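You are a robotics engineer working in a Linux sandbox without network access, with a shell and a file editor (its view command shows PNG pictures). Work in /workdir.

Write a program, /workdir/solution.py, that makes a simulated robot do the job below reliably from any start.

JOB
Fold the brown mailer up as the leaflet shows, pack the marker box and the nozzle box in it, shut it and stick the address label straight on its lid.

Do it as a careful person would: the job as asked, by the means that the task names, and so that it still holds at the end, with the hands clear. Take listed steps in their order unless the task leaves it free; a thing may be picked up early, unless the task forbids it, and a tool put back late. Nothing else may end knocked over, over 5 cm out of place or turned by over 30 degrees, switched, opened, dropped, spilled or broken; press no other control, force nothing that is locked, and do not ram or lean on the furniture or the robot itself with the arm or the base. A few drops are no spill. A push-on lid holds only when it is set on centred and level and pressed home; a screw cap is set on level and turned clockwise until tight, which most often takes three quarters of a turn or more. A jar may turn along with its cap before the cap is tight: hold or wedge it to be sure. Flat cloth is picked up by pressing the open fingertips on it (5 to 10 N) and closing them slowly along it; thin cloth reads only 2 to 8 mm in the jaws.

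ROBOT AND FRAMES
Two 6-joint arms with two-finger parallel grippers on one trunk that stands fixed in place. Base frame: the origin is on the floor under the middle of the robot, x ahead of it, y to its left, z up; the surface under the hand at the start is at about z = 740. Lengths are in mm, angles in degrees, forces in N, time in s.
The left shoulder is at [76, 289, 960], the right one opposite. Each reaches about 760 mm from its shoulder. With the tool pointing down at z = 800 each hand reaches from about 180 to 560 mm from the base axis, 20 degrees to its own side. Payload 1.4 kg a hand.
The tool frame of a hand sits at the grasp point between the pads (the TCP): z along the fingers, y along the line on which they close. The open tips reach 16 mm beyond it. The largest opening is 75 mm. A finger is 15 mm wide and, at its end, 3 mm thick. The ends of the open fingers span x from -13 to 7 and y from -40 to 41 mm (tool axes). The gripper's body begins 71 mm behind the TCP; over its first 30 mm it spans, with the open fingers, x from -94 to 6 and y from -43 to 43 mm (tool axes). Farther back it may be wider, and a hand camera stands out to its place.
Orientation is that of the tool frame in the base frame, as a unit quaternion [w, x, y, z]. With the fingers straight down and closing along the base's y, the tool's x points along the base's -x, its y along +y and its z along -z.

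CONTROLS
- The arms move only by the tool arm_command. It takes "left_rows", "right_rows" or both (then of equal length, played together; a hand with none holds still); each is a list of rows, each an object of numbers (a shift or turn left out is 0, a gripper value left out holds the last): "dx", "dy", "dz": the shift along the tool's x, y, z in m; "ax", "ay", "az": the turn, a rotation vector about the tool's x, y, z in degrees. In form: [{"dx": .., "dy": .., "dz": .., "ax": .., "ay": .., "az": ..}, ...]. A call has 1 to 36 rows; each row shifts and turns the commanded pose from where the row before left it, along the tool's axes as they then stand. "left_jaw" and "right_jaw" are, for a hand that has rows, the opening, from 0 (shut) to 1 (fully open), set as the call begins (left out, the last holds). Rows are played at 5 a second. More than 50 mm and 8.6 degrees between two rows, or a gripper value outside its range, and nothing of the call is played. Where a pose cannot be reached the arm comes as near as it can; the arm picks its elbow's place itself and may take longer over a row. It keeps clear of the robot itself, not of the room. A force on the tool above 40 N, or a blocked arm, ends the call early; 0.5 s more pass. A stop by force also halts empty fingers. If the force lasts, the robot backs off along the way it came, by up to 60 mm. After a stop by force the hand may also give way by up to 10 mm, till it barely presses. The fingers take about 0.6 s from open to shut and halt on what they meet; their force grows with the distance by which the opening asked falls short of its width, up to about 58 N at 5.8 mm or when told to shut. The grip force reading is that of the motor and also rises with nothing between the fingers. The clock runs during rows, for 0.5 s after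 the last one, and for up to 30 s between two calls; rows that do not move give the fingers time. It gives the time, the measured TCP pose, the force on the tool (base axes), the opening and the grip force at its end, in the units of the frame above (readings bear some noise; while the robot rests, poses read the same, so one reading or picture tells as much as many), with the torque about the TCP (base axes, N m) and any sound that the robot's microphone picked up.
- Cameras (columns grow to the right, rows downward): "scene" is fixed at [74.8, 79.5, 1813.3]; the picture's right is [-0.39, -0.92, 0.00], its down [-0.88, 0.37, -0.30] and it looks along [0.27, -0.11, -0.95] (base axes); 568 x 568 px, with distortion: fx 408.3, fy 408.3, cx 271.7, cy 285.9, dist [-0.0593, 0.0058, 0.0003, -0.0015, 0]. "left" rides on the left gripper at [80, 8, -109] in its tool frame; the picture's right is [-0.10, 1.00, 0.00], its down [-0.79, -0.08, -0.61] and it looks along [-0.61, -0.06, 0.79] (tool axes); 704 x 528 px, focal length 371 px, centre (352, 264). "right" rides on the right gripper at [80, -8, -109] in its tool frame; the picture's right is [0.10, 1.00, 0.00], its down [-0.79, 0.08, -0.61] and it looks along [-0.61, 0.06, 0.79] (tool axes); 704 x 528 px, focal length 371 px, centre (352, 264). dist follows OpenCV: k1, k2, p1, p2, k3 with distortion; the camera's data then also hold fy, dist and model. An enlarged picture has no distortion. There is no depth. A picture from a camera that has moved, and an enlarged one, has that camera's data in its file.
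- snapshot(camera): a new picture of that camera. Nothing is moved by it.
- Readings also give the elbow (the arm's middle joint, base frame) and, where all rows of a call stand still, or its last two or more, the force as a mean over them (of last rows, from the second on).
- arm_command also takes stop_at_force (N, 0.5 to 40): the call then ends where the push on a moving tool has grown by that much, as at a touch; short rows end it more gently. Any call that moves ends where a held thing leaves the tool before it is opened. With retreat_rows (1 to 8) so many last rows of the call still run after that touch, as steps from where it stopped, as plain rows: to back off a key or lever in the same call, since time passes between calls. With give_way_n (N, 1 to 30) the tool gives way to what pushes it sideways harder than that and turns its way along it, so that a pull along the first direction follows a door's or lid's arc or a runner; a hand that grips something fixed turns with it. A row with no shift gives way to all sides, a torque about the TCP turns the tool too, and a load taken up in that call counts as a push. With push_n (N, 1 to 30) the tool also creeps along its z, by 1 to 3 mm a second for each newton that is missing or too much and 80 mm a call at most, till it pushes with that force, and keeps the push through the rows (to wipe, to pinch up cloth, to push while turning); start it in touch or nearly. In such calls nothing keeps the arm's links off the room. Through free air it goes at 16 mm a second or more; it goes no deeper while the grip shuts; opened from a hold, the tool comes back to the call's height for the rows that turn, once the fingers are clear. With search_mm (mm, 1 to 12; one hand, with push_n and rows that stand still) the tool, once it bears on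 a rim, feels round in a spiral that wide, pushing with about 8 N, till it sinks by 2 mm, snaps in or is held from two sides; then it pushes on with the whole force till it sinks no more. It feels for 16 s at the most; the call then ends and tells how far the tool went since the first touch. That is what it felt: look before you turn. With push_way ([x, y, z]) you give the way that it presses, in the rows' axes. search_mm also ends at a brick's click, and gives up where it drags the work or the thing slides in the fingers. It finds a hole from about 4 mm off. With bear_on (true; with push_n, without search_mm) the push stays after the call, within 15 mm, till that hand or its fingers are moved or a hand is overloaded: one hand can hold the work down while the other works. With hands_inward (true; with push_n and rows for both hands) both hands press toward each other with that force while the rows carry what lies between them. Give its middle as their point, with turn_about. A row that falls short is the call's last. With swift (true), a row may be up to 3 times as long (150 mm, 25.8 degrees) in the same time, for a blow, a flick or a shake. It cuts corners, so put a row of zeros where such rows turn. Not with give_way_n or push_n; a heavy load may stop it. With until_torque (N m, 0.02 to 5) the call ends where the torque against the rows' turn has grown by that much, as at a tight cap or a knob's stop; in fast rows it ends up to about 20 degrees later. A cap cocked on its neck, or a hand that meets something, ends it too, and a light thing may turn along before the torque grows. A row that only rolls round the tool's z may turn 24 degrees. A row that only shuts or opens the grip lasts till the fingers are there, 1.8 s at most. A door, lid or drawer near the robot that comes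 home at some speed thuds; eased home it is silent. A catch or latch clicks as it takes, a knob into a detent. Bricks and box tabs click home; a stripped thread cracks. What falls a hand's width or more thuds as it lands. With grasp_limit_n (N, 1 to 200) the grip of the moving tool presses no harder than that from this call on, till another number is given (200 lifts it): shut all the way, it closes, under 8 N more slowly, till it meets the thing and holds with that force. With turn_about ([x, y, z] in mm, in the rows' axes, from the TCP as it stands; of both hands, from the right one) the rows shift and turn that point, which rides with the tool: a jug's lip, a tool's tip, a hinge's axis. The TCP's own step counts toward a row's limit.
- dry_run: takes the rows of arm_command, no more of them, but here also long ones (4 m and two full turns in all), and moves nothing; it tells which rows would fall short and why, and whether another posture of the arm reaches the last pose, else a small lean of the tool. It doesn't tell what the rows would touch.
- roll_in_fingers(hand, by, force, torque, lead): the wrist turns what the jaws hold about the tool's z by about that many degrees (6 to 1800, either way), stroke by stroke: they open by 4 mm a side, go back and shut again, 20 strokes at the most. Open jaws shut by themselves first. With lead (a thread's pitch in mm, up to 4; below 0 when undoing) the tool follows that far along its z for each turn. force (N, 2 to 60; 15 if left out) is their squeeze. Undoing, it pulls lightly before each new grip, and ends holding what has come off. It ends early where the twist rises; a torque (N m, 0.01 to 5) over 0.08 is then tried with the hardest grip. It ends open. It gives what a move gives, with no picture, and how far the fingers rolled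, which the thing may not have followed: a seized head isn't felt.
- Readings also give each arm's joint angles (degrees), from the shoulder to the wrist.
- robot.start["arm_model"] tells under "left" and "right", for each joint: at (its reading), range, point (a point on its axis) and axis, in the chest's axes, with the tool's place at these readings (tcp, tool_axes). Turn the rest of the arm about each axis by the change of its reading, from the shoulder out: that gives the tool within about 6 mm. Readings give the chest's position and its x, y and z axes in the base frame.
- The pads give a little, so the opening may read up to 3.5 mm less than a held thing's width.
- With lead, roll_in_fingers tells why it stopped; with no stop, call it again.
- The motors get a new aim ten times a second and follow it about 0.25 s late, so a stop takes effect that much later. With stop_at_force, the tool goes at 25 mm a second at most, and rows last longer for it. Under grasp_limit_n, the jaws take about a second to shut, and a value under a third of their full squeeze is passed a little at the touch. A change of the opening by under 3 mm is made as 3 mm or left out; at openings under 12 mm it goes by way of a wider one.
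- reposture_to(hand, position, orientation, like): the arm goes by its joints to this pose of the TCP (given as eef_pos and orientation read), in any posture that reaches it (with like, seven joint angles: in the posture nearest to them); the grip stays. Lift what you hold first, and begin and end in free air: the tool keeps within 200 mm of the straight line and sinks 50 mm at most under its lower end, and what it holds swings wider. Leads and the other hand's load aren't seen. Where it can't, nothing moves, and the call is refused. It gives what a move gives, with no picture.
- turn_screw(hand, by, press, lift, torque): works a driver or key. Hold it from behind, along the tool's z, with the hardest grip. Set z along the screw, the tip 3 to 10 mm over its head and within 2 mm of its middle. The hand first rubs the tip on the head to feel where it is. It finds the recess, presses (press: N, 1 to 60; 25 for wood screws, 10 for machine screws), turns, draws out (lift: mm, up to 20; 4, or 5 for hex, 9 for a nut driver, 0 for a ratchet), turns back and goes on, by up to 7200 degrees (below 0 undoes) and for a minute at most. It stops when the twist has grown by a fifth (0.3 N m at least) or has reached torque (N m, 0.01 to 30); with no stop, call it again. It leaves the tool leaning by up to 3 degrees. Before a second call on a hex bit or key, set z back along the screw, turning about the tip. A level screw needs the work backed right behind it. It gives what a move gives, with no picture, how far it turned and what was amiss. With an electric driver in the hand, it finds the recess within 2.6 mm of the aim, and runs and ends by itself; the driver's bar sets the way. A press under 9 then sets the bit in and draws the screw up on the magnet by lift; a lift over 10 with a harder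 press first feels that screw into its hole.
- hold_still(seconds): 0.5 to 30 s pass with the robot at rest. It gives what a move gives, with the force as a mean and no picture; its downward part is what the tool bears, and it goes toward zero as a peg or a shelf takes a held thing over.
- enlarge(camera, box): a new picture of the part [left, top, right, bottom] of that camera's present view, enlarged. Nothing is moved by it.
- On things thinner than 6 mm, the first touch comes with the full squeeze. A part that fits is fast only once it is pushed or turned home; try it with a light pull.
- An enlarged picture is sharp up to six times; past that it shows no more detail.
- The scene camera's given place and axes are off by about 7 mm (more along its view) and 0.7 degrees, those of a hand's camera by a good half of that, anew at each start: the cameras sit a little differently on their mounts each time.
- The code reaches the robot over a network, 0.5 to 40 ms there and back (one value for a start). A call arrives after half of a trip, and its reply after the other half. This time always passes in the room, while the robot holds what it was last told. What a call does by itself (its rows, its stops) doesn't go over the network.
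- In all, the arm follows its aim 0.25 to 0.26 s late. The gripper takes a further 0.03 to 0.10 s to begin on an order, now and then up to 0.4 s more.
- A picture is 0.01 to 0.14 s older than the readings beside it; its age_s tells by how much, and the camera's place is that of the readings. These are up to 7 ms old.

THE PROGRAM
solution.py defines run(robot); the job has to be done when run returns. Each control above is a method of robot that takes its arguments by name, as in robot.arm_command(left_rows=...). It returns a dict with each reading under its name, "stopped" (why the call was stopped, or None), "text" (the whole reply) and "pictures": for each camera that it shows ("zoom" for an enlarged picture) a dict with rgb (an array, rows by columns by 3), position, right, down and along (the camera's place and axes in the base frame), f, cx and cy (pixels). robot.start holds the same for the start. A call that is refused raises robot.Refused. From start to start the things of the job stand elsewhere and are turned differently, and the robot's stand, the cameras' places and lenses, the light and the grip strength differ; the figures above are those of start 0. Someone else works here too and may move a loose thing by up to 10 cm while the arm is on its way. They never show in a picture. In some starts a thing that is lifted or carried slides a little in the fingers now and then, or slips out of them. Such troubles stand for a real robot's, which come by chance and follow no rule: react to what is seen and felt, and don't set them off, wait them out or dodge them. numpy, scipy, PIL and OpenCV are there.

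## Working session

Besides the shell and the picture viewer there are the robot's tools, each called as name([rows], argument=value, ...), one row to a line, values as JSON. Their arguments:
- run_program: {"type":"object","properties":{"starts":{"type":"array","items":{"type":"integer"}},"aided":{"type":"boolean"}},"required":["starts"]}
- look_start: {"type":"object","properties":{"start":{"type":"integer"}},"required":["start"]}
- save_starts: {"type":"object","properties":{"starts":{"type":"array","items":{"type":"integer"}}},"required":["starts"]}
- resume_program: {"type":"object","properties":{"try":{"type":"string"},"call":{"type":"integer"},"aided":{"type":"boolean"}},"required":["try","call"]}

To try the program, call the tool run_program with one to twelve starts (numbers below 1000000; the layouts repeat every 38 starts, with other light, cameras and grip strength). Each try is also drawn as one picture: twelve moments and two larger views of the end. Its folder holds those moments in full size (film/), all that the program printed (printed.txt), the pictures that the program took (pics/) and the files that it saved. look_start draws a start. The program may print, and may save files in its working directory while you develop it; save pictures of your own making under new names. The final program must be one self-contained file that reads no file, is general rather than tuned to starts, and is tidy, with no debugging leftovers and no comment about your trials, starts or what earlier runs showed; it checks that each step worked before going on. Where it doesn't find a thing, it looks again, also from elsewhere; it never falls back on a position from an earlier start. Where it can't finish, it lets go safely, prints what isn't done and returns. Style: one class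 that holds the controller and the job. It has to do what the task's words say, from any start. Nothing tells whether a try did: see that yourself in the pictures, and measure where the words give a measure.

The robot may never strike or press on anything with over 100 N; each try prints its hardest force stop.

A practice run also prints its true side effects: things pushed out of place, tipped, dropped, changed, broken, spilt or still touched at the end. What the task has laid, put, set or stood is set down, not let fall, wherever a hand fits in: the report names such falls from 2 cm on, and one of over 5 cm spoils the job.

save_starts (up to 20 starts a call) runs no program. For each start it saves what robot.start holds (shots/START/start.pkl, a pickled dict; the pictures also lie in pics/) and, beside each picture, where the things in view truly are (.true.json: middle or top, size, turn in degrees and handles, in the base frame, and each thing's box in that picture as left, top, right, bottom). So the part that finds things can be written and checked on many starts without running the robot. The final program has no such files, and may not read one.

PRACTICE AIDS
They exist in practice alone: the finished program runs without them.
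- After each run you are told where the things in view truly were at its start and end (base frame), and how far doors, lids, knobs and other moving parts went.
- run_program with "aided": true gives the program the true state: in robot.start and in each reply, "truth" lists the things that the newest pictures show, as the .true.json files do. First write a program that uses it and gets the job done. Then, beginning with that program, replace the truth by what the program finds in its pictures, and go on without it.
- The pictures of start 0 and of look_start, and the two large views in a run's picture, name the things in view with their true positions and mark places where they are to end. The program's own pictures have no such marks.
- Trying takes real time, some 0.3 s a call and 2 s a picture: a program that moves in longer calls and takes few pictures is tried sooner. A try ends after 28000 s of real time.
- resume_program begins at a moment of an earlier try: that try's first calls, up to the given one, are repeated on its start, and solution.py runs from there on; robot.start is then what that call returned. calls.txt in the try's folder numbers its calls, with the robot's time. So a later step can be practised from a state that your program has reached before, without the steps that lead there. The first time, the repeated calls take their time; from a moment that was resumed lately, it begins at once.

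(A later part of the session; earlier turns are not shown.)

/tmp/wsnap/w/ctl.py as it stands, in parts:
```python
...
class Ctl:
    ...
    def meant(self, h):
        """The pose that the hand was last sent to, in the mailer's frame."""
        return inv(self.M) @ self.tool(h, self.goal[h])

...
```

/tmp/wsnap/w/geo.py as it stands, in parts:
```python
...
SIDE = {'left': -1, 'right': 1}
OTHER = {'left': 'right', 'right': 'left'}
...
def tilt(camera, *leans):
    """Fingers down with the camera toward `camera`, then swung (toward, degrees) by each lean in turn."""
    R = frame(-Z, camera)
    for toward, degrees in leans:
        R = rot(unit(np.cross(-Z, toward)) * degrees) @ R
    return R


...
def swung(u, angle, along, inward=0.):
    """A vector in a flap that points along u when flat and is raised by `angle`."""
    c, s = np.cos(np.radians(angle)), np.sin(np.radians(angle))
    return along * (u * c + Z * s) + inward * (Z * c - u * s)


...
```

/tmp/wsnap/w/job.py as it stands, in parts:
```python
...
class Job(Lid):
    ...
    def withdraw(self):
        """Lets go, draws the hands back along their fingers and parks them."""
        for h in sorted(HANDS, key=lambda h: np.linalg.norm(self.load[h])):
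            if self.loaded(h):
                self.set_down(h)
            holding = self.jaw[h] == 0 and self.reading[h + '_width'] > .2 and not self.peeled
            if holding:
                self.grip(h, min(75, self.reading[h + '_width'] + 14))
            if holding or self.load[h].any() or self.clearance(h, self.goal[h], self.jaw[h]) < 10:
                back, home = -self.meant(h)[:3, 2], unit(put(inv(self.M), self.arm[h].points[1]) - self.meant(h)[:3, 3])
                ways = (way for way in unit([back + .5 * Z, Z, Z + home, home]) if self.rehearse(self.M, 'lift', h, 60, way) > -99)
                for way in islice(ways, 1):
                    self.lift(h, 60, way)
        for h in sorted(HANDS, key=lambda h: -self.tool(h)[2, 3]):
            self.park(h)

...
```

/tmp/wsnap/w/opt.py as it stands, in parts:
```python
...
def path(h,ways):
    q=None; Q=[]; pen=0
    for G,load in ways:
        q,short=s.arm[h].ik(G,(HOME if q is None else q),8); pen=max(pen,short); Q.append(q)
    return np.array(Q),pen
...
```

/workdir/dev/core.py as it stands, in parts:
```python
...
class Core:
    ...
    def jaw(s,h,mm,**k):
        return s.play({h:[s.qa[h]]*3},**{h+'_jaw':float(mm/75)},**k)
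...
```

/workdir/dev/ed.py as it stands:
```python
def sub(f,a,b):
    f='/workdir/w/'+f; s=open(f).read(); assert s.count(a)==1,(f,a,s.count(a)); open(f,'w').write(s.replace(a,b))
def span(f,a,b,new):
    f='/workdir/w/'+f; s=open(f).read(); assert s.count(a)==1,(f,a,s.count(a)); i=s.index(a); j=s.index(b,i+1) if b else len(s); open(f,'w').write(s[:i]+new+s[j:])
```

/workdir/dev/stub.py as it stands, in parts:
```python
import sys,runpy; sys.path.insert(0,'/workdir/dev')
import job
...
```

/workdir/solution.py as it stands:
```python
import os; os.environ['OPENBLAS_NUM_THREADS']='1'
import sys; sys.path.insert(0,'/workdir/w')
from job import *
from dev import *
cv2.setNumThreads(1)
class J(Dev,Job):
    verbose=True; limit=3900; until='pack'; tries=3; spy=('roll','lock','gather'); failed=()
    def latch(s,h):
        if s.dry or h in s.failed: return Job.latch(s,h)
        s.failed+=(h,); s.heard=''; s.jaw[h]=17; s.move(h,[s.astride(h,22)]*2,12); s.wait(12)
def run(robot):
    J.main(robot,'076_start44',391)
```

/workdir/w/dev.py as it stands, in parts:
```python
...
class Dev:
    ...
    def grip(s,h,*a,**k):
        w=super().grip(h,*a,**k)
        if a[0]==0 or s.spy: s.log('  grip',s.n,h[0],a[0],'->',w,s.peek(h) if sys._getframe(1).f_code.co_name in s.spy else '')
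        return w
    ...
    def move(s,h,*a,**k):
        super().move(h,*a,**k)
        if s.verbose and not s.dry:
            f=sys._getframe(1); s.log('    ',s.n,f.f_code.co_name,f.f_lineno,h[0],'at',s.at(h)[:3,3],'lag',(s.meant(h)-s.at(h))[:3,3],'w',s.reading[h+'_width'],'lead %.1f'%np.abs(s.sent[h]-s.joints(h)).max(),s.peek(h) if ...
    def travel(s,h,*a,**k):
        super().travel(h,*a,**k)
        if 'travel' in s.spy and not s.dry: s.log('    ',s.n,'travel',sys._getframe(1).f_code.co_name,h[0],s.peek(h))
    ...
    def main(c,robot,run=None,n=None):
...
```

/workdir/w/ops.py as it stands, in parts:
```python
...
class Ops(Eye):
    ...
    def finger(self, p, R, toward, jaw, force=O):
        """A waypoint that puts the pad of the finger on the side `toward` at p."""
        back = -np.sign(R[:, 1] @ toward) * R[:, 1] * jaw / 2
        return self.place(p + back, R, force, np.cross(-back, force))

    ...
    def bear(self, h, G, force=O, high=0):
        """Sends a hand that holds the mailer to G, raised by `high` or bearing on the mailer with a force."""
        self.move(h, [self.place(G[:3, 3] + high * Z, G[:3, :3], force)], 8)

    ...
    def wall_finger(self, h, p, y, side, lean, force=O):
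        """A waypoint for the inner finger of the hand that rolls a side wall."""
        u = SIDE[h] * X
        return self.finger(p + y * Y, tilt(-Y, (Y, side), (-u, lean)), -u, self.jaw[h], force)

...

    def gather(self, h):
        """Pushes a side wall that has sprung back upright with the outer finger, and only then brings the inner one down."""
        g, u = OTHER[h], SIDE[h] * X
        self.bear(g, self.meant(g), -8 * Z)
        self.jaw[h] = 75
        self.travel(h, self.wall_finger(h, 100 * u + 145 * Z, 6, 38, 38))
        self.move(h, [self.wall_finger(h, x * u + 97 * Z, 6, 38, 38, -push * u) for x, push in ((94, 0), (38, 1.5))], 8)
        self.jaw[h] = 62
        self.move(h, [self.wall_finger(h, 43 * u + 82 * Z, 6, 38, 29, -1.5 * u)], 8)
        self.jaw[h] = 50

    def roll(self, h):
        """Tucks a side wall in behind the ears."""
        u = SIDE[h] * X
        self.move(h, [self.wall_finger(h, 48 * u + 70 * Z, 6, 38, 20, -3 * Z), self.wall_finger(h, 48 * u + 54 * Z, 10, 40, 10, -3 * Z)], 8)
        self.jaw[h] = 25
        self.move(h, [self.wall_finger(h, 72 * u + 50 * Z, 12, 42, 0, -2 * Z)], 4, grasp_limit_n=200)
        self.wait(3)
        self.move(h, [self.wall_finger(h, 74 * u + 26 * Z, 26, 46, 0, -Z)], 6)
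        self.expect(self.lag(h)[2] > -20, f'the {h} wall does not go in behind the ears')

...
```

```bash
cd /workdir; cut -c1-230 runs/079_start44/log.txt | head -70; cat t/log.sh
```

```text
== 392 lock the first side wall t=692 real=1 cpu=0
  way side_wall left 0s
  look 395 swing sr moved 1 M(430,-139,-90) err (-0,0,0.5) 0.98/399 fw 77/82 0.3s
     396 swing 212 r at [89.8 59.9 34.1] lag [1.7 1.3 0.9] w 25.6 lead 1.0 
  grip 400 r 0 -> 2.0 
     401 swing 215 r at [90.7 33.7 26. ] lag [0.9 0.8 1.4] w 2.0 lead 1.2 
     403 bear 37 r at [90.5 32.9 63.7] lag [1.  1.5 1.7] w 2.0 lead 0.9 
     404 heave 270 l at [-235.7   24.2    4.9] lag [ 1.  -0.2  0.7] w 0.0 lead 0.6 
     405 heave 272 l at [-221.    22.7   17.7] lag [8.2 0.1 6. ] w 0.0 lead 1.7 
     406 bear 37 r at [92.5 37.7 28.9] lag [-1.  -3.2 -1.5] w 2.0 lead 0.8 
     407 bear 37 r at [91.9 33.4 24.1] lag [-0.4  1.1  3.3] w 2.0 lead 8.1 
     408 heave 275 l at [-154.3   11.7   97.2] lag [ 0.6 -5.7 -3.2] w 0.0 lead 1.2 
     409 heave 277 l at [-156.2   11.3   98.6] lag [-4.1 -5.3 -7. ] w 14.0 lead 1.3 
     410 heave 277 l at [-164.7   11.6   95.8] lag [-4.1 -5.6 -7.4] w 31.8 lead 1.0 
     411 heave 277 l at [-171.5   11.5   92.4] lag [-5.8 -5.4 -6.9] w 49.8 lead 0.9 
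     412 heave 278 l at [-73.7   6.1  77.9] lag [-3.6 -0.1  1.3] w 49.8 lead 2.1 
     413 roll 295 l at [-73.5   7.8  46.2] lag [0.9 2.2 3.5] w 49.8 lead 2.4 z46.2 | rbe=92 lwt=68 liw=49 low=90 lbe=89 lfe=89 M(6,-7,0;5.5,0)
     415 roll 297 l at [-80.    8.7  45.5] lag [-4.5  3.3  4.5] w 25.2 lead 2.2 z45.5 | rbe=92 lwt=81 low=89 lbe=89 lfe=89 [89.1 81.4 65.3 tab x50.6 z13.4] M(6,-7,0;5.5,0)
     418 roll 299 l at [-81.1  25.2  29.4] lag [-5.4  0.8 -3.4] w 25.2 lead 1.3 z29.4 | rbe=90 lbe=89 liw=71 low=88 lwt=87 lfe=89 [88.9 87.0 71.7 tab x62.7 z6.3] M(4,-4,0;3.5,0)
     420 latch 10 l at [-84.9  31.8  30.5] lag [-5.1 -3.8 -8.5] w 15.8 lead 1.3 
  grip 422 l 16 -> 15.4 z30.5 | rbe=88 lbe=89 liw=93 low=89 lwt=76 lfe=89 [89.4 76.7 93.3 tab x75.2 z3.6] M(2,-0,0;1.5,0)
  !! 424 the left wall did not click home
  grip 425 l 70 -> 70.2 z32.0 | rbe=88 lbe=89 low=86 liw=72 lwt=65 lfe=88 [86.7 65.5 72.0 tab x43.9 z23.8] M(2,-0,0;1.5,0)
     427 lift 281 l at [-91.6  27.6 108.7] lag [1.6 0.4 3.3] w 70.2 lead 1.0 
  PRINT Trouble while trying to lock the first side wall: the left wall did not click home.
  >> 428 stopped in row 2 (right hand): the force on the tool passed its limit at 40 N (the readings are from after the stop); the commanded pose is now the measured one
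  PRINT Trouble while trying to withdraw: the right arm was stopped: stopped in row 2 (right hand): the force on the tool passed its limit at 40 N (the readings are from after the stop); the commanded pose is now the measured one.
     429 lift 281 r at [ 94.4 -15.3  60.6] lag [0.9 2.3 2. ] w 16.0 lead 0.9 
  grip 432 l 75 -> 75.0 
  grip 435 r 75 -> 74.8 
  look 439 step sr moved 111 M(411,-203,-69) err (0,4,0.3) tilt 4 0.04/14 0.12/34 0.47/131 0.63/210 rfe 83/71 row 0/0 rwt 2/0 riw 1/0 liw 63/55 bw 41/42 low 54/? lwt 39/? 2.6s
== 440 lock the first side wall t=784 real=214 cpu=5
  way side_wall left 0s
  look 445 swing sr moved 1 M(410,-204,-69) err (0,3,0.0) tilt 4 0.58/188 0.61/198 rfe 83/71 1.0s
     446 swing 212 r at [91.4 61.3 35.2] lag [ 0.1  0.3 -0.2] w 26.2 lead 0.8 
  grip 447 r 0 -> 2.0 
     448 swing 215 r at [91.3 32.9 27.1] lag [0.2 1.6 0.3] w 2.0 lead 1.3 
     449 bear 37 r at [91.2 31.2 25.1] lag [0.3 3.2 2.3] w 2.0 lead 6.8 
     451 gather 287 l at [-64.6   6.3  88.5] lag [ -2.9  -0.3 -14.6] w 75.0 lead 2.2 z88.5 | lwt=47 liw=55 rfe=71 low=90 lfe=92 lbe=90 rwt=0 M(-0,-1,0;-1.0,0)
     453 gather 289 l at [-65.7   7.2  81.1] lag [ -4.4  -1.2 -14.1] w 62.0 lead 1.8 z81.1 | lwt=47 liw=55 rfe=71 low=90 lfe=92 lbe=90 rwt=0 M(-0,-1,0;-1.0,0)
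     455 roll 295 l at [-70.1   9.2  69.1] lag [ -2.6   0.8 -19.5] w 50.0 lead 3.8 z69.1 | lwt=47 liw=55 low=89 rfe=71 lfe=90 lbe=89 rwt=0 M(0,0,0;-1.0,0)
     457 roll 297 l at [-81.2   9.8  65.6] lag [ -3.4   2.2 -15.6] w 25.2 lead 3.2 z65.6 | lwt=51 liw=55 low=89 lfe=91 rfe=71 lbe=89 rwt=0 M(0,0,0;-1.0,0)
     460 roll 299 l at [-81.4  29.5  64.6] lag [ -5.   -3.5 -38.6] w 25.2 lead 4.3 z64.6 | rbe=82 lwt=50 liw=55 low=90 lbe=90 rfe=71 lfe=92 rwt=0 M(-2,5,0;-4.0,0)
  !! 461 the left wall does not go in behind the ears
  grip 462 l 70 -> 70.4 z49.2 | rbe=82 liw=78 lwt=34 low=87 lbe=89 lfe=110 rfe=71 rwt=0 [87.1 34.7 78.1 tab x31.2 z49.9] M(-2,5,0;-4.0,0)
     464 lift 281 l at [-88.2  29.3 115. ] lag [ 1.7 -3.3  1. ] w 70.2 lead 1.5 
  PRINT Trouble while trying to lock the first side wall: the left wall does not go in behind the ears.
  grip 465 r 16.0 -> 16.0 
     466 lift 281 r at [94.6  2.1 79.1] lag [-0.7  0.3 -1. ] w 16.0 lead 0.6 
  grip 469 l 75 -> 75.0 
  grip 471 r 75 -> 74.8 
  look 473 step sr moved 15 M(408,-198,-74) err (-0,0,0.2) 0.44/145 0.75/252 rfe 83/75 fw 77/82 rwt 0/0 riw 0/0 row 0/0 liw 64/55 bw 43/42 low 46/? lwt 39/? 1.1s
== 474 lock the first side wall t=844 real=339 cpu=9
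  way side_wall left 0s
  look 477 swing sr moved 1 M(409,-199,-74) err (0,1,0.4) 0.76/295 rfe 83/75 fw 77/82 0.2s
     478 swing 212 r at [90.1 59.1 35.4] lag [ 1.4  1.  -0.2] w 26.0 lead 1.1 
  grip 483 r 0 -> 2.0 
     484 swing 215 r at [90.8 33.7 26.5] lag [0.7 0.8 0.9] w 2.0 lead 1.2 
     485 bear 37 r at [90.6 31.9 24.6] lag [0.9 2.6 2.8] w 2.0 lead 7.2 
     487 gather 287 l at [-64.1   6.7  88.4] lag [ -3.4  -0.7 -14.5] w 75.0 lead 2.1 z88.4 | lwt=47 liw=55 rfe=75 low=90 lfe=90 lbe=90 M(0,0,0;-0.4,0)
     489 gather 289 l at [-62.9   6.1  81.3] lag [ -7.2  -0.1 -14.4] w 62.0 lead 1.7 z81.3 | lwt=47 liw=55 rfe=75 low=90 lfe=90 lbe=90 M(3,-3,0;0.6,0)
     491 roll 295 l at [-66.5   7.8  69.2] lag [ -6.1   2.2 -19.6] w 50.0 lead 3.7 z69.2 | lwt=47 liw=55 low=89 rfe=75 lfe=89 lbe=89 M(3,-3,0;0.6,0)
     493 roll 297 l at [-78.9   8.3  65.5] lag [ -5.7   3.7 -15.5] w 25.0 lead 2.8 z65.5 | lwt=52 liw=55 low=88 rfe=75 lfe=89 lbe=89 M(3,-3,0;0.6,0)
     496 roll 299 l at [-77.4  36.4  65.4] lag [ -9.1 -10.4 -39.4] w 25.2 lead 3.9 z65.4 | lwt=49 liw=55 lbe=89 low=90 rfe=75 lfe=89 M(2,1,0;-1.4,0)
  !! 497 the left wall does not go in behind the ears
  grip 498 l 70 -> 69.6 z51.9 | liw=69 lwt=44 lbe=88 low=82 rfe=75 lfe=109 [82.9 44.1 69.1 tab x34.1 z53.2] M(2,1,0;-1.4,0)
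     500 lift 281 l at [-89.3  26.8 116.2] lag [ 2.8 -0.8 -0.2] w 69.6 lead 1.4 
  PRINT Trouble while trying to lock the first side wall: the left wall does not go in behind the ears.
  grip 501 r 16.0 -> 16.0 
     502 lift 281 r at [94.1  2.6 77.6] lag [-0.2 -0.3  0.4] w 16.0 lead 0.9 
#!/bin/bash
r=$1; shift
for k in "$@"; do echo "--- $k"; grep -E "^==|way|!!|>>|PRINT|Error|look.*step|STOP|File|locate" runs/${r}_start$k/log.txt | awk '/^==/{printf "\n%s %s", $2, $(NF-2); next} {sub(/^ +/,""); sub(/look [0-9]+ step /,""); sub(/PRINT Trouble while trying to [a-z ]*:/,"T:"); printf " | %s", substr($0,1,130)}' | sed -e 's/ moved / mv/g' -e 's/ [0-9.]*s |/ |/g' -e 's/ [0-9.]*s$//'; echo; done
```

```bash
cd /workdir; grep -n "def swung" -A6 w/geo.py; grep -n "def tilt" -A10 w/geo.py; python - <<'E'
import sys; sys.path.insert(0,'/workdir/dev')
from ed import *
span('ops.py','    def gather(self, h):','    def roll(self, h):','''    def gather(self, h):
        """Pushes a side wall that has sprung back upright with the outer finger, and only then brings the inner one down."""
        g, u, rest = OTHER[h], SIDE[h] * X, np.clip(self.angles[f'{h} outer wall'], 40, 80)

        def way(a, push=0, off=O):
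            R = tilt(-Y, (Y, 38), (-u, np.interp(a, (50, 90), (44, 36))))
            return self.finger(93.2 * u + 20 * Y + swung(u, a, 46, -2) + off, R, u, 75, swung(u, a, 0, push))

        self.bear(g, self.meant(g), -8 * Z)
        self.travel(h, way(rest, off=28 * u + 55 * Z), 75)
        self.move(h, [way(rest, off=28 * u), way(rest)], 8)
        self.move(h, [way(a, 1.5) for a in np.linspace(rest, 90, 5)[1:]], 8)
        self.jaw[h] = 62
        self.move(h, [self.wall_finger(h, 43 * u + 80 * Z, 6, 38, 29, -1.5 * u)], 8)
        self.jaw[h] = 50

''')
sub('job.py','''            if holding:
                self.grip(h, min(75''','''            if holding:
                self.bear(h, self.meant(h))
                self.grip(h, min(75''')
E
python - <<'E'
import sys; sys.path.insert(0,'/workdir/w')
from geo import *
np.set_printoptions(precision=1,suppress=True)
u=X
for lean,jaw,p in((44,75,None),(36,75,None),(29,62,(43,6,80)),(20,50,(48,6,70)),(10,50,(48,10,54))):
    R=tilt(-Y,(Y,38),(-u,lean)); d=np.sign(R[:,1]@u)*R[:,1]*jaw
    print(lean,R[:,2].round(2),'inner->outer',d, None if p is None else np.array(p)+d)
E
```

```text
97:def swung(u, angle, along, inward=0.):
98-    """A vector in a flap that points along u when flat and is raised by `angle`."""
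99-    c, s = np.cos(np.radians(angle)), np.sin(np.radians(angle))
100-    return along * (u * c + Z * s) + inward * (Z * c - u * s)
101-
102-
103-def box_gap(centres, radii, box):
85:def tilt(camera, *leans):
86-    """Fingers down with the camera toward `camera`, then swung (toward, degrees) by each lean in turn."""
87-    R = frame(-Z, camera)
88-    for toward, degrees in leans:
89-        R = rot(unit(np.cross(-Z, toward)) * degrees) @ R
90-    return R
91-
92-
93-def heading(degrees):
94-    return rot(Z * degrees) @ X
95-
44 [-0.6  0.6 -0.6] inner->outer [ 54.   -0.  -52.1] None
36 [-0.5  0.6 -0.6] inner->outer [ 60.7  -0.  -44.1] None
29 [-0.4  0.6 -0.7] inner->outer [ 54.2  -0.  -30.1] [97.2  6.  49.9]
20 [-0.3  0.6 -0.7] inner->outer [ 47.   -0.  -17.1] [95.   6.  52.9]
10 [-0.1  0.6 -0.8] inner->outer [49.2 -0.  -8.7] [97.2 10.  45.3]
```

```bash
cd /workdir; sed -i 's/93.2 \* u + 20 \* Y + swung(u, a, 46, -2)/93.2 * u + 6 * Y + swung(u, a, 46, -2)/' w/ops.py; sed -i "s/tries=3; spy/tries=2; spy/" solution.py; grep -n "6 \* Y + swung" w/ops.py
```

```text
287:            return self.finger(93.2 * u + 6 * Y + swung(u, a, 46, -2) + off, R, u, 75, swung(u, a, 0, push))
```

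resume_program(try="076_start44", call=391, aided=true)

```text
start 44: the program ran to its end; ended at 1042 s after 202 calls; force stops 0; side effects: none; picture: runs/080_start44/film.png
truly, at the start (base frame, mm): brown mailer middle [455.0, -174.0, 741.0], turned -108.0 degrees; marker box middle [460.0, 273.0, 758.0], turned -139.0 degrees; brown mailer inside top [459.0, -176.0, 743.0], turned -108.0 degrees; nozzle box middle [397.0, 218.0, 758.0], turned -139.0 degrees; address label middle [506.0, -484.0, 815.0], turned -69.0 degrees; brown mailer left front ear middle [408.0, -38.0, 741.0], turned to -0.0 degrees (shut 90.0, open 0.0); web order board middle [422.0, 253.0, 744.0], turned -139.0 degrees; brown mailer right front ear middle [336.0, -256.0, 741.0], turned to -0.0 degrees (shut 90.0, open 0.0); brown mailer front wall middle [371.0, -146.0, 741.0], turned to 0.0 degrees (shut 90.0, open 0.0); brown mailer left inner wall middle [517.0, 13.0, 741.0], turned to 0.0 degrees (shut 90.0, open 0.0); brown mailer left wall top middle [506.0, -21.0, 741.0], turned to 0.0 degrees (shut 90.0, open 0.0); brown mailer left outer wall middle [495.0, -55.0, 741.0], turned to -0.0 degrees (shut 90.0, open 0.0); brown mailer right outer wall middle [416.0, -294.0, 741.0], turned to -0.0 degrees (shut 90.0, open 0.0); brown mailer right wall top middle [404.0, -328.0, 741.0], turned to 0.0 degrees (shut 90.0, open 0.0); brown mailer right inner wall middle [393.0, -361.0, 741.0], turned to 0.0 degrees (shut 90.0, open 0.0); brown mailer right back ear middle [502.0, -311.0, 741.0], turned to 0.0 degrees (shut 90.0, open 0.0)
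truly, at the end (base frame, mm): brown mailer middle [397.0, 1.0, 741.0], turned -89.0 degrees; marker box middle [460.0, 273.0, 758.0], turned -139.0 degrees; brown mailer inside top [401.0, 1.0, 743.0], turned -89.0 degrees; nozzle box middle [397.0, 218.0, 758.0], turned -139.0 degrees; address label middle [506.0, -484.0, 815.0], turned -69.0 degrees; label feeder middle [543.0, -469.0, 777.0], turned -69.0 degrees; brown mailer right lid wing middle [456.0, -105.0, 862.0], turned to 0.9 degrees (shut 90.0, open 0.0); brown mailer right wall top middle [398.0, -89.0, 806.0], turned to 90.5 degrees (shut 90.0, open 0.0); brown mailer right front ear middle [367.0, -89.0, 773.0], turned to 89.5 degrees (shut 90.0, open 0.0); brown mailer right outer wall middle [398.0, -93.0, 774.0], turned to 89.6 degrees (shut 90.0, open 0.0); brown mailer right inner wall middle [398.0, -85.0, 774.0], turned to 88.9 degrees (shut 90.0, open 0.0); brown mailer right back ear middle [430.0, -89.0, 773.0], turned to 89.5 degrees (shut 90.0, open 0.0); brown mailer tuck flap middle [457.0, 1.0, 945.0], turned to 0.1 degrees (shut 90.0, open 0.0); brown mailer front wall middle [341.0, 0.0, 774.0], turned to 89.5 degrees (shut 90.0, open 0.0); brown mailer lid middle [456.0, 1.0, 861.0], turned to -0.2 degrees (shut 90.0, open 0.0)
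truly, parts that move: brown mailer left front ear turns from 90 (shut) to 0 (open) degrees: -0 at the start, -0 to 105.1 on the way, 89.5 at the end; brown mailer right front ear turns from 90 (shut) to 0 (open) degrees: -0 at the start, -0 to 90 on the way, 89.5 at the end; brown mailer front wall turns from 90 (shut) to 0 (open) degrees: 0 at the start, 0 to 89.5 on the way, 89.5 at the end; brown mailer left inner wall turns from 90 (shut) to 0 (open) degrees: 0 at the start, 0 to 110.4 on the way, 94.5 at the end; brown mailer left wall top turns from 90 (shut) to 0 (open) degrees: 0 at the start, -0.6 to 90.7 on the way, 84.8 at the end; brown mailer left outer wall turns from 90 (shut) to 0 (open) degrees: -0 at the start, -0 to 90.3 on the way, 89.6 at the end; brown mailer right outer wall turns from 90 (shut) to 0 (open) degrees: -0 at the start, -0 to 90.4 on the way, 89.6 at the end; brown mailer right wall top turns from 90 (shut) to 0 (open) degrees: 0 at the start, -0.4 to 98.8 on the way, 90.5 at the end
```

```bash
cd /workdir; cut -c1-230 runs/080_start44/log.txt | sed -n 18,75p
```

```text
     416 roll 302 l at [-77.8  11.3  50. ] lag [-6.7  0.7  0. ] w 25.2 lead 2.3 z50.0 | rbe=93 lwt=85 liw=54 lbe=89 low=89 lfe=91 M(8,-7,0;6.5,0)
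     419 roll 304 l at [-80.   27.8  35.4] lag [-6.5 -1.8 -9.4] w 25.2 lead 2.0 z35.4 | rbe=91 lbe=89 lwt=90 low=88 lfe=89 [88.9 90.7 63.7 tab x58.2 z7.9] M(6,-4,0;4.5,0)
  >> 421 stopped in row 2 (left hand): the held thing left the tool; the commanded pose is now the measured one
     423 latch 10 l at [-83.4  35.5  36.1] lag [ -6.6  -7.5 -14.1] w 17.2 lead 1.2 
  grip 425 l 16 -> 14.6 z35.8 | rbe=88 lbe=89 lwt=78 liw=90 low=89 lfe=89 [89.1 78.8 90.4 tab x74.3 z3.7] M(3,1,0;1.5,0)
  !! 427 the left wall did not click home
  grip 428 l 70 -> 69.8 z34.3 | rbe=88 lbe=89 low=86 lwt=68 liw=69 lfe=88 [86.9 68.8 69.3 tab x44.1 z22.8] M(3,1,0;1.5,0)
     430 lift 281 l at [-91.8  27.8 108.4] lag [1.8 0.2 3.6] w 69.8 lead 1.4 
  PRINT Trouble while trying to lock the first side wall: the left wall did not click home.
     431 bear 37 r at [91.4 37.4 30.3] lag [ 0.1 -2.9 -2.9] w 2.0 lead 0.7 
  grip 432 r 16.0 -> 16.0 
     433 lift 281 r at [92.2 -0.9 75.3] lag [1.7 3.2 2.7] w 16.0 lead 0.9 
  grip 436 l 75 -> 74.8 
  grip 439 r 75 -> 75.0 
  look 441 step sr moved 7 M(427,-140,-88) err (-1,1,-0.3) 0.68/179 0.89/256 riw 0/0 rwt 0/0 row 0/0 fw 77/82 bw 42/41 low 50/? lwt 40/? liw 64/? 1.2s
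== 442 lock the first side wall t=786 real=229 cpu=3
  way side_wall left 0s
  look 445 swing sr moved 1 M(427,-140,-88) err (-0,0,-0.1) 0.82/283 fw 77/82 0.2s
     446 swing 212 r at [91.3 60.6 34.5] lag [0.2 0.2 0.6] w 26.0 lead 0.9 
  grip 447 r 0 -> 2.0 
     448 swing 215 r at [93.1 32.5 25.4] lag [-1.6  2.   2. ] w 2.0 lead 1.1 
     449 bear 37 r at [91.7 30.5 24. ] lag [-0.1  4.   3.4] w 2.0 lead 7.4 
     451 gather 291 l at [-98.9   5.7  60.6] lag [ 1.6  0.3 -0.5] w 74.8 lead 1.0 z60.6 | liw=50 lwt=50 M(0,1,0;-0.9,0)
     453 gather 292 l at [-65.5   4.3  68.8] lag [ 0.7  1.7 -0.8] w 74.8 lead 1.7 z68.8 | lwt=50 liw=50 low=87 lfe=89 lbe=89 M(0,-0,0;-0.9,0)
     455 gather 294 l at [-68.5   2.9  63.7] lag [-1.7  3.1  1.3] w 62.0 lead 1.4 z63.7 | lwt=50 liw=50 low=87 lfe=88 lbe=89 M(1,-1,1;0.1,0)
     457 roll 300 l at [-73.2   3.1  48.9] lag [0.6 6.9 0.8] w 50.0 lead 2.5 z48.9 | liw=67 lwt=47 low=85 lfe=105 lbe=89 [85.9 47.8 67.8 tab x32.1 z47.2] M(1,-1,0;0.1,0)
     459 roll 302 l at [-83.9   3.5  40.1] lag [-0.6  8.5  9.9] w 25.2 lead 1.5 z40.1 | lwt=59 liw=93 low=87 lfe=89 lbe=89 [87.9 59.5 93.7 tab x58.2 z12.7] M(2,-1,1;0.1,0)
     462 roll 304 l at [-83.7  20.9  24.6] lag [-2.8  5.1  1.4] w 25.2 lead 1.4 z24.6 | liw=91 low=88 lwt=69 lbe=89 lfe=89 [88.6 69.7 91.9 tab x66.3 z7.3] M(-1,4,0;-2.9,0)
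     464 latch 313 l at [-87.7  24.   22.9] lag [-2.3  4.  -3.9] w 13.2 lead 1.5 
  grip 465 l 10.3 -> 10.6 
     466 latch 315 l at [-90.9  21.2   8.7] lag [0.9 6.8 5.3] w 10.8 lead 7.3 
     467 latch 313 l at [-90.1  27.7  17.3] lag [0.1 0.3 1.7] w 14.8 lead 0.9 
  grip 468 l 9.8 -> 10.0 
  >> 469 heard: click, click
     469 latch 315 l at [-91.8  23.7   7.9] lag [1.8 4.3 6.1] w 10.0 lead 8.0 
  grip 470 l 16 -> 16.0 z7.8 | liw=94 low=89 rbe=82 lbe=89 lwt=85 lfe=89 [89.6 85.0 94.4 tab x85.7 z1.5] M(-2,5,0;-3.9,0)
     473 lock 337 l at [-88.7  28.5  22.4] lag [-1.3 -0.5 -0.4] w 16.0 lead 0.8 z22.4 | liw=92 low=89 rbe=82 lbe=89 lwt=87 lfe=89 [89.6 87.2 92.1 tab x85.6 z1.3] M(-2,5,1;-3.9,0)
     475 lift 281 l at [-88.2  -4.1  72.3] lag [-1.8  1.2  1.1] w 16.0 lead 1.1 
     476 bear 37 r at [92.7 34.5 27.6] lag [-1.2 -0.  -0.2] w 2.0 lead 0.7 
  grip 477 r 16.0 -> 16.0 
     478 lift 281 r at [95.4  4.  78.9] lag [-1.5 -1.6 -0.8] w 16.0 lead 0.8 
  grip 480 r 75 -> 75.0 
  grip 482 l 75 -> 75.0 
  look 484 step sr moved 13 M(431,-135,-91) err (-0,-1,0.7) 0.99/245 0.99/264 riw 0/0 rwt 0/0 row 0/0 bw 89/89 low 88/? lwt 88/? liw 88/? 0.7s
== 485 lock the second side wall t=861 real=410 cpu=6
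  way carry (395,0,-90) right front wall [1. 0. 0.] 10 0s
  look 488 take sr moved 1 M(431,-135,-91) err (-0,-1,0.5) 0.98/254  0.2s
     489 take 47 r at [ 45.7 -57.5  42.4] lag [-0.7  1.1  1. ] w 28.0 lead 0.6 
  grip 491 r 0 -> 2.8 
     492 carry 59 r at [ 45.5 -55.3  44.5] lag [-0.5 -1.1 -0.1] w 2.8 lead 0.7 
     493 carry 61 r at [ 46.7 -55.3  44.2] lag [-1.7 -1.1  0.2] w 2.8 lead 0.9 
  grip 495 r 24 -> 23.8 
     496 lift 281 r at [ 54.5 -57.8  98. ] lag [0.  1.3 0.6] w 23.8 lead 0.8 
  grip 498 r 75 -> 74.6 
  look 500 step sr moved 0 M(395,0,-89) err (1,-1,0.4) 0.87/249  0.2s
== 501 lock the second side wall t=883 real=460 cpu=7
  way side_wall right 0s
  look 506 side_wall slr moved 0 M(395,0,-89) err (1,-1,0.4) 0.78/176  0.2s
```

```bash
cd /workdir; t/log.sh 080 44 | tail -6 | cut -c1-400; cp -r w w_081; cat > solution.py <<'E'
import os; os.environ['OPENBLAS_NUM_THREADS']='1'
import sys; sys.path.insert(0,'/workdir/w')
from job import *
from dev import *
cv2.setNumThreads(1)
class J(Dev,Job): verbose=True; limit=4800; until=None; tries=3; spy=()
def run(robot):
    J.main(robot)
E
cp solution.py launcher.py
```

```text
392 t=692 | way side_wall left | >> 421 stopped in row 2 (left hand): the held thing left the tool; the commanded pose is now the measured one | !! 427 the left wall did not click home | T: the left wall did not click home. | sr mv7 M(427,-140,-88) err (-1,1,-0.3) 0.68/179 0.89/256 riw 0/0 rwt 0/0 row 0/0 fw 77/82 bw 42/41 low 50/? lwt 40/? liw 64/? 
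442 t=786 | way side_wall left | >> 469 heard: click, click | sr mv13 M(431,-135,-91) err (-0,-1,0.7) 0.99/245 0.99/264 riw 0/0 rwt 0/0 row 0/0 bw 89/89 low 88/? lwt 88/? liw 88/?
485 t=861 | way carry (395,0,-90) right front wall [1. 0. 0.] 10 | sr mv0 M(395,0,-89) err (1,-1,0.4) 0.87/249 
501 t=883 | way side_wall right | !! 534 the right wall did not click home | T: the right wall did not click home. | sr mv4 M(393,2,-89) err (1,-2,0.7) 0.88/279 0.88/278 rwt 42/57 riw 64/50 row 57/50 bw 89/?
547 t=971 | way side_wall right | >> 572 heard: click, click | stopped in row 2 (right hand): the held thing left the tool; the commanded pose is now the measured o | sr mv1 M(393,3,-89) err (0,-1,-0.3) 0.86/275 0.87/289 rwt 91/90 row 89/89 riw 88/88 bw 89/?
593 t=1042 | STOP
```

run_program(starts=[77,78,82,86,100,101,97,107,108,112,89,93], aided=true)

```text
start 77: the program ran to its end; ended at 1349 s after 837 calls; force stops 0; side effects: parcel on the floor; picture: runs/081_start77/film.png
truly, at the start (base frame, mm): brown mailer middle [477.0, 57.0, 741.0], turned -64.0 degrees; marker box middle [522.0, 435.0, 758.0], turned 27.0 degrees; brown mailer inside top [480.0, 59.0, 743.0], turned -64.0 degrees; nozzle box middle [597.0, 473.0, 758.0], turned 27.0 degrees; address label middle [647.0, -278.0, 815.0], turned -83.0 degrees; brown mailer front wall middle [397.0, 19.0, 741.0], turned to 0.0 degrees (shut 90.0, open 0.0); brown mailer left front ear middle [348.0, 123.0, 741.0], turned to -0.0 degrees (shut 90.0, open 0.0); brown mailer right front ear middle [448.0, -84.0, 741.0], turned to -0.0 degrees (shut 90.0, open 0.0); brown mailer left outer wall middle [422.0, 171.0, 741.0], turned to -0.0 degrees (shut 90.0, open 0.0); brown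 mailer right outer wall middle [531.0, -56.0, 741.0], turned to -0.0 degrees (shut 90.0, open 0.0); brown mailer left wall top middle [407.0, 203.0, 741.0], turned to 0.0 degrees (shut 90.0, open 0.0); brown mailer right wall top middle [547.0, -88.0, 741.0], turned to 0.0 degrees (shut 90.0, open 0.0); brown mailer left inner wall middle [391.0, 235.0, 741.0], turned to 0.0 degrees (shut 90.0, open 0.0); brown mailer right inner wall middle [562.0, -120.0, 741.0], turned to 0.0 degrees (shut 90.0, open 0.0); brown mailer back wall middle [557.0, 96.0, 741.0], turned to -0.0 degrees (shut 90.0, open 0.0); brown mailer left back ear middle [506.0, 199.0, 741.0], turned to 0.0 degrees (shut 90.0, open 0.0)
truly, at the end (base frame, mm): brown mailer middle [255.0, 286.0, 1.0], turned -71.0 degrees; marker box middle [240.0, 267.0, 13.0], turned 18.0 degrees; brown mailer inside top [259.0, 287.0, 3.0], turned -71.0 degrees; nozzle box middle [231.0, 295.0, 33.0], turned 22.0 degrees; address label middle [647.0, -278.0, 815.0], turned -83.0 degrees
truly, parts that move: brown mailer front wall turns from 90 (shut) to 0 (open) degrees: 0 at the start, 0 to 137.3 on the way, 89.6 at the end; brown mailer left front ear turns from 90 (shut) to 0 (open) degrees: -0 at the start, -4.9 to 149.5 on the way, 89.5 at the end; brown mailer right front ear turns from 90 (shut) to 0 (open) degrees: -0 at the start, -4.9 to 150 on the way, 89.5 at the end; brown mailer left outer wall turns from 90 (shut) to 0 (open) degrees: -0 at the start, -2.1 to 90.4 on the way, 89.6 at the end; brown mailer right outer wall turns from 90 (shut) to 0 (open) degrees: -0 at the start, -2 to 90.4 on the way, 89.6 at the end; brown mailer left wall top turns from 90 (shut) to 0 (open) degrees: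 0 at the start, -0.7 to 88.8 on the way, 85.8 at the end; brown mailer right wall top turns from 90 (shut) to 0 (open) degrees: 0 at the start, -0.7 to 98.6 on the way, 89.4 at the end; brown mailer left inner wall turns from 90 (shut) to 0 (open) degrees: 0 at the start, 0 to 111.6 on the way, 93.5 at the end

start 78: the program ran to its end; ended at 1313 s after 809 calls; force stops 0; side effects: none; picture: runs/081_start78/film.png
truly, at the start (base frame, mm): brown mailer middle [400.0, -154.0, 741.0], turned -84.0 degrees; marker box middle [456.0, 243.0, 758.0], turned -148.0 degrees; brown mailer inside top [404.0, -153.0, 743.0], turned -84.0 degrees; nozzle box middle [385.0, 198.0, 758.0], turned -148.0 degrees; address label middle [468.0, -418.0, 815.0], turned -126.0 degrees; brown mailer right front ear middle [325.0, -277.0, 741.0], turned to -0.0 degrees (shut 90.0, open 0.0); brown mailer right outer wall middle [413.0, -279.0, 741.0], turned to -0.0 degrees (shut 90.0, open 0.0); brown mailer right wall top middle [417.0, -315.0, 741.0], turned to 0.0 degrees (shut 90.0, open 0.0); brown mailer right inner wall middle [421.0, -350.0, 741.0], turned to 0.0 degrees (shut 90.0, open 0.0); brown mailer front wall middle [311.0, -163.0, 741.0], turned to 0.0 degrees (shut 90.0, open 0.0); brown mailer right back ear middle [499.0, -259.0, 741.0], turned to 0.0 degrees (shut 90.0, open 0.0); brown mailer left inner wall middle [378.0, 42.0, 741.0], turned to 0.0 degrees (shut 90.0, open 0.0); brown mailer left front ear middle [300.0, -49.0, 741.0], turned to -0.0 degrees (shut 90.0, open 0.0); brown mailer left wall top middle [382.0, 7.0, 741.0], turned to 0.0 degrees (shut 90.0, open 0.0); label feeder middle [501.0, -442.0, 777.0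], turned -126.0 degrees; brown mailer back wall middle [488.0, -144.0, 741.0], turned to -0.0 degrees (shut 90.0, open 0.0)
truly, at the end (base frame, mm): brown mailer middle [380.0, -26.0, 741.0], turned -88.0 degrees; address label middle [384.0, -49.0, 806.0], turned -88.0 degrees; label feeder middle [501.0, -442.0, 777.0], turned -126.0 degrees; web order board middle [439.0, 233.0, 744.0], turned -137.0 degrees; brown mailer right wall top middle [384.0, -116.0, 807.0], turned to 89.8 degrees (shut 90.0, open 0.0); brown mailer right front ear middle [352.0, -118.0, 773.0], turned to 89.5 degrees (shut 90.0, open 0.0); brown mailer right outer wall middle [384.0, -120.0, 774.0], turned to 89.6 degrees (shut 90.0, open 0.0); brown mailer right inner wall middle [384.0, -113.0, 775.0], turned to 89.6 degrees (shut 90.0, open 0.0); brown mailer right lid wing middle [385.0, -108.0, 780.0], turned to 90.5 degrees (shut 90.0, open 0.0); brown mailer left wall top middle [377.0, 64.0, 807.0], turned to 79.6 degrees (shut 90.0, open 0.0); brown mailer left outer wall middle [377.0, 67.0, 774.0], turned to 89.7 degrees (shut 90.0, open 0.0); brown mailer lid middle [381.0, -26.0, 804.0], turned to 91.3 degrees (shut 90.0, open 0.0); brown mailer left inner wall middle [377.0, 60.0, 776.0], turned to 99.6 degrees (shut 90.0, open 0.0); brown mailer left lid wing middle [379.0, 56.0, 780.0], turned to 89.1 degrees (shut 90.0, open 0.0); brown mailer front wall middle [324.0, -28.0, 774.0], turned to 89.3 degrees (shut 90.0, open 0.0); brown mailer tuck flap middle [327.0, -28.0, 773.0], turned to 88.3 degrees (shut 90.0, open 0.0)
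truly, parts that move: brown mailer right front ear turns from 90 (shut) to 0 (open) degrees: -0 at the start, -3.5 to 149.9 on the way, 89.5 at the end; brown mailer right outer wall turns from 90 (shut) to 0 (open) degrees: -0 at the start, -2 to 90.4 on the way, 89.6 at the end; brown mailer right wall top turns from 90 (shut) to 0 (open) degrees: 0 at the start, -0.8 to 99.4 on the way, 89.8 at the end; brown mailer right inner wall turns from 90 (shut) to 0 (open) degrees: 0 at the start, 0 to 109.5 on the way, 89.6 at the end; brown mailer front wall turns from 90 (shut) to 0 (open) degrees: 0 at the start, 0 to 136.4 on the way, 89.3 at the end; brown mailer right back ear turns from 90 (shut) to 0 (open) degrees: 0 at the start, 0 to 142.4 on the way, 89.5 at the end; brown mailer left inner wall turns from 90 (shut) to 0 (open) degrees: 0 at the start, 0 to 114.8 on the way, 99.6 at the end; brown mailer left front ear turns from 90 (shut) to 0 (open) degrees: -0 at the start, -3.5 to 149.3 on the way, 89.5 at the end

start 82: the program ran to its end; ended at 1432 s after 771 calls; force stops 0; side effects: none; picture: runs/081_start82/film.png
truly, at the start (base frame, mm): brown mailer middle [455.0, -174.0, 741.0], turned -108.0 degrees; marker box middle [460.0, 273.0, 758.0], turned -139.0 degrees; brown mailer inside top [459.0, -176.0, 743.0], turned -108.0 degrees; nozzle box middle [397.0, 218.0, 758.0], turned -139.0 degrees; address label middle [506.0, -484.0, 815.0], turned -69.0 degrees; brown mailer left front ear middle [408.0, -38.0, 741.0], turned to -0.0 degrees (shut 90.0, open 0.0); web order board middle [422.0, 253.0, 744.0], turned -139.0 degrees; brown mailer left inner wall middle [517.0, 13.0, 741.0], turned to 0.0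 degrees (shut 90.0, open 0.0); brown mailer left wall top middle [506.0, -21.0, 741.0], turned to 0.0 degrees (shut 90.0, open 0.0); brown mailer left outer wall middle [495.0, -55.0, 741.0], turned to -0.0 degrees (shut 90.0, open 0.0); brown mailer front wall middle [371.0, -146.0, 741.0], turned to 0.0 degrees (shut 90.0, open 0.0); brown mailer right inner wall middle [393.0, -361.0, 741.0], turned to 0.0 degrees (shut 90.0, open 0.0); brown mailer right wall top middle [404.0, -328.0, 741.0], turned to 0.0 degrees (shut 90.0, open 0.0); brown mailer right front ear middle [336.0, -256.0, 741.0], turned to -0.0 degrees (shut 90.0, open 0.0); brown mailer left back ear middle [575.0, -93.0, 741.0], turned to 0.0 degrees (shut 90.0, open 0.0); brown mailer right outer wall middle [416.0, -294.0, 741.0], turned to -0.0 degrees (shut 90.0, open 0.0)
truly, at the end (base frame, mm): brown mailer middle [377.0, -25.0, 741.0], turned -80.0 degrees; address label middle [382.0, -49.0, 806.0], turned -80.0 degrees; label feeder middle [543.0, -469.0, 777.0], turned -69.0 degrees; brown mailer right wall top middle [392.0, -114.0, 807.0], turned to 88.8 degrees (shut 90.0, open 0.0); brown mailer right front ear middle [361.0, -120.0, 773.0], turned to 89.5 degrees (shut 90.0, open 0.0); brown mailer right outer wall middle [393.0, -117.0, 774.0], turned to 89.6 degrees (shut 90.0, open 0.0); brown mailer right inner wall middle [392.0, -110.0, 775.0], turned to 90.6 degrees (shut 90.0, open 0.0); brown mailer right lid wing middle [392.0, -105.0, 780.0], turned to 92.1 degrees (shut 90.0, open 0.0); brown mailer front wall middle [321.0, -35.0, 774.0], turned to 89.3 degrees (shut 90.0, open 0.0); brown mailer tuck flap middle [324.0, -35.0, 773.0], turned to 88.3 degrees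 (shut 90.0, open 0.0); brown mailer lid middle [377.0, -25.0, 804.0], turned to 91.3 degrees (shut 90.0, open 0.0); brown mailer back wall middle [432.0, -16.0, 774.0], turned to 91.1 degrees (shut 90.0, open 0.0)
truly, parts that move: brown mailer left front ear turns from 90 (shut) to 0 (open) degrees: -0 at the start, -4 to 149.6 on the way, 89.5 at the end; brown mailer left inner wall turns from 90 (shut) to 0 (open) degrees: 0 at the start, 0 to 112.2 on the way, 92.7 at the end; brown mailer left wall top turns from 90 (shut) to 0 (open) degrees: 0 at the start, -0.6 to 89.2 on the way, 86.7 at the end; brown mailer left outer wall turns from 90 (shut) to 0 (open) degrees: -0 at the start, -0.7 to 90.4 on the way, 89.6 at the end; brown mailer front wall turns from 90 (shut) to 0 (open) degrees: 0 at the start, 0 to 136.8 on the way, 89.3 at the end; brown mailer right inner wall turns from 90 (shut) to 0 (open) degrees: 0 at the start, -0.1 to 109.2 on the way, 90.6 at the end; brown mailer right wall top turns from 90 (shut) to 0 (open) degrees: 0 at the start, -0.7 to 98.6 on the way, 88.8 at the end; brown mailer right front ear turns from 90 (shut) to 0 (open) degrees: -0 at the start, -4 to 149.4 on the way, 89.5 at the end

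start 86: the program ran to its end; ended at 1402 s after 793 calls; force stops 1, the hardest at 40 N; side effects: none; picture: runs/081_start86/film.png
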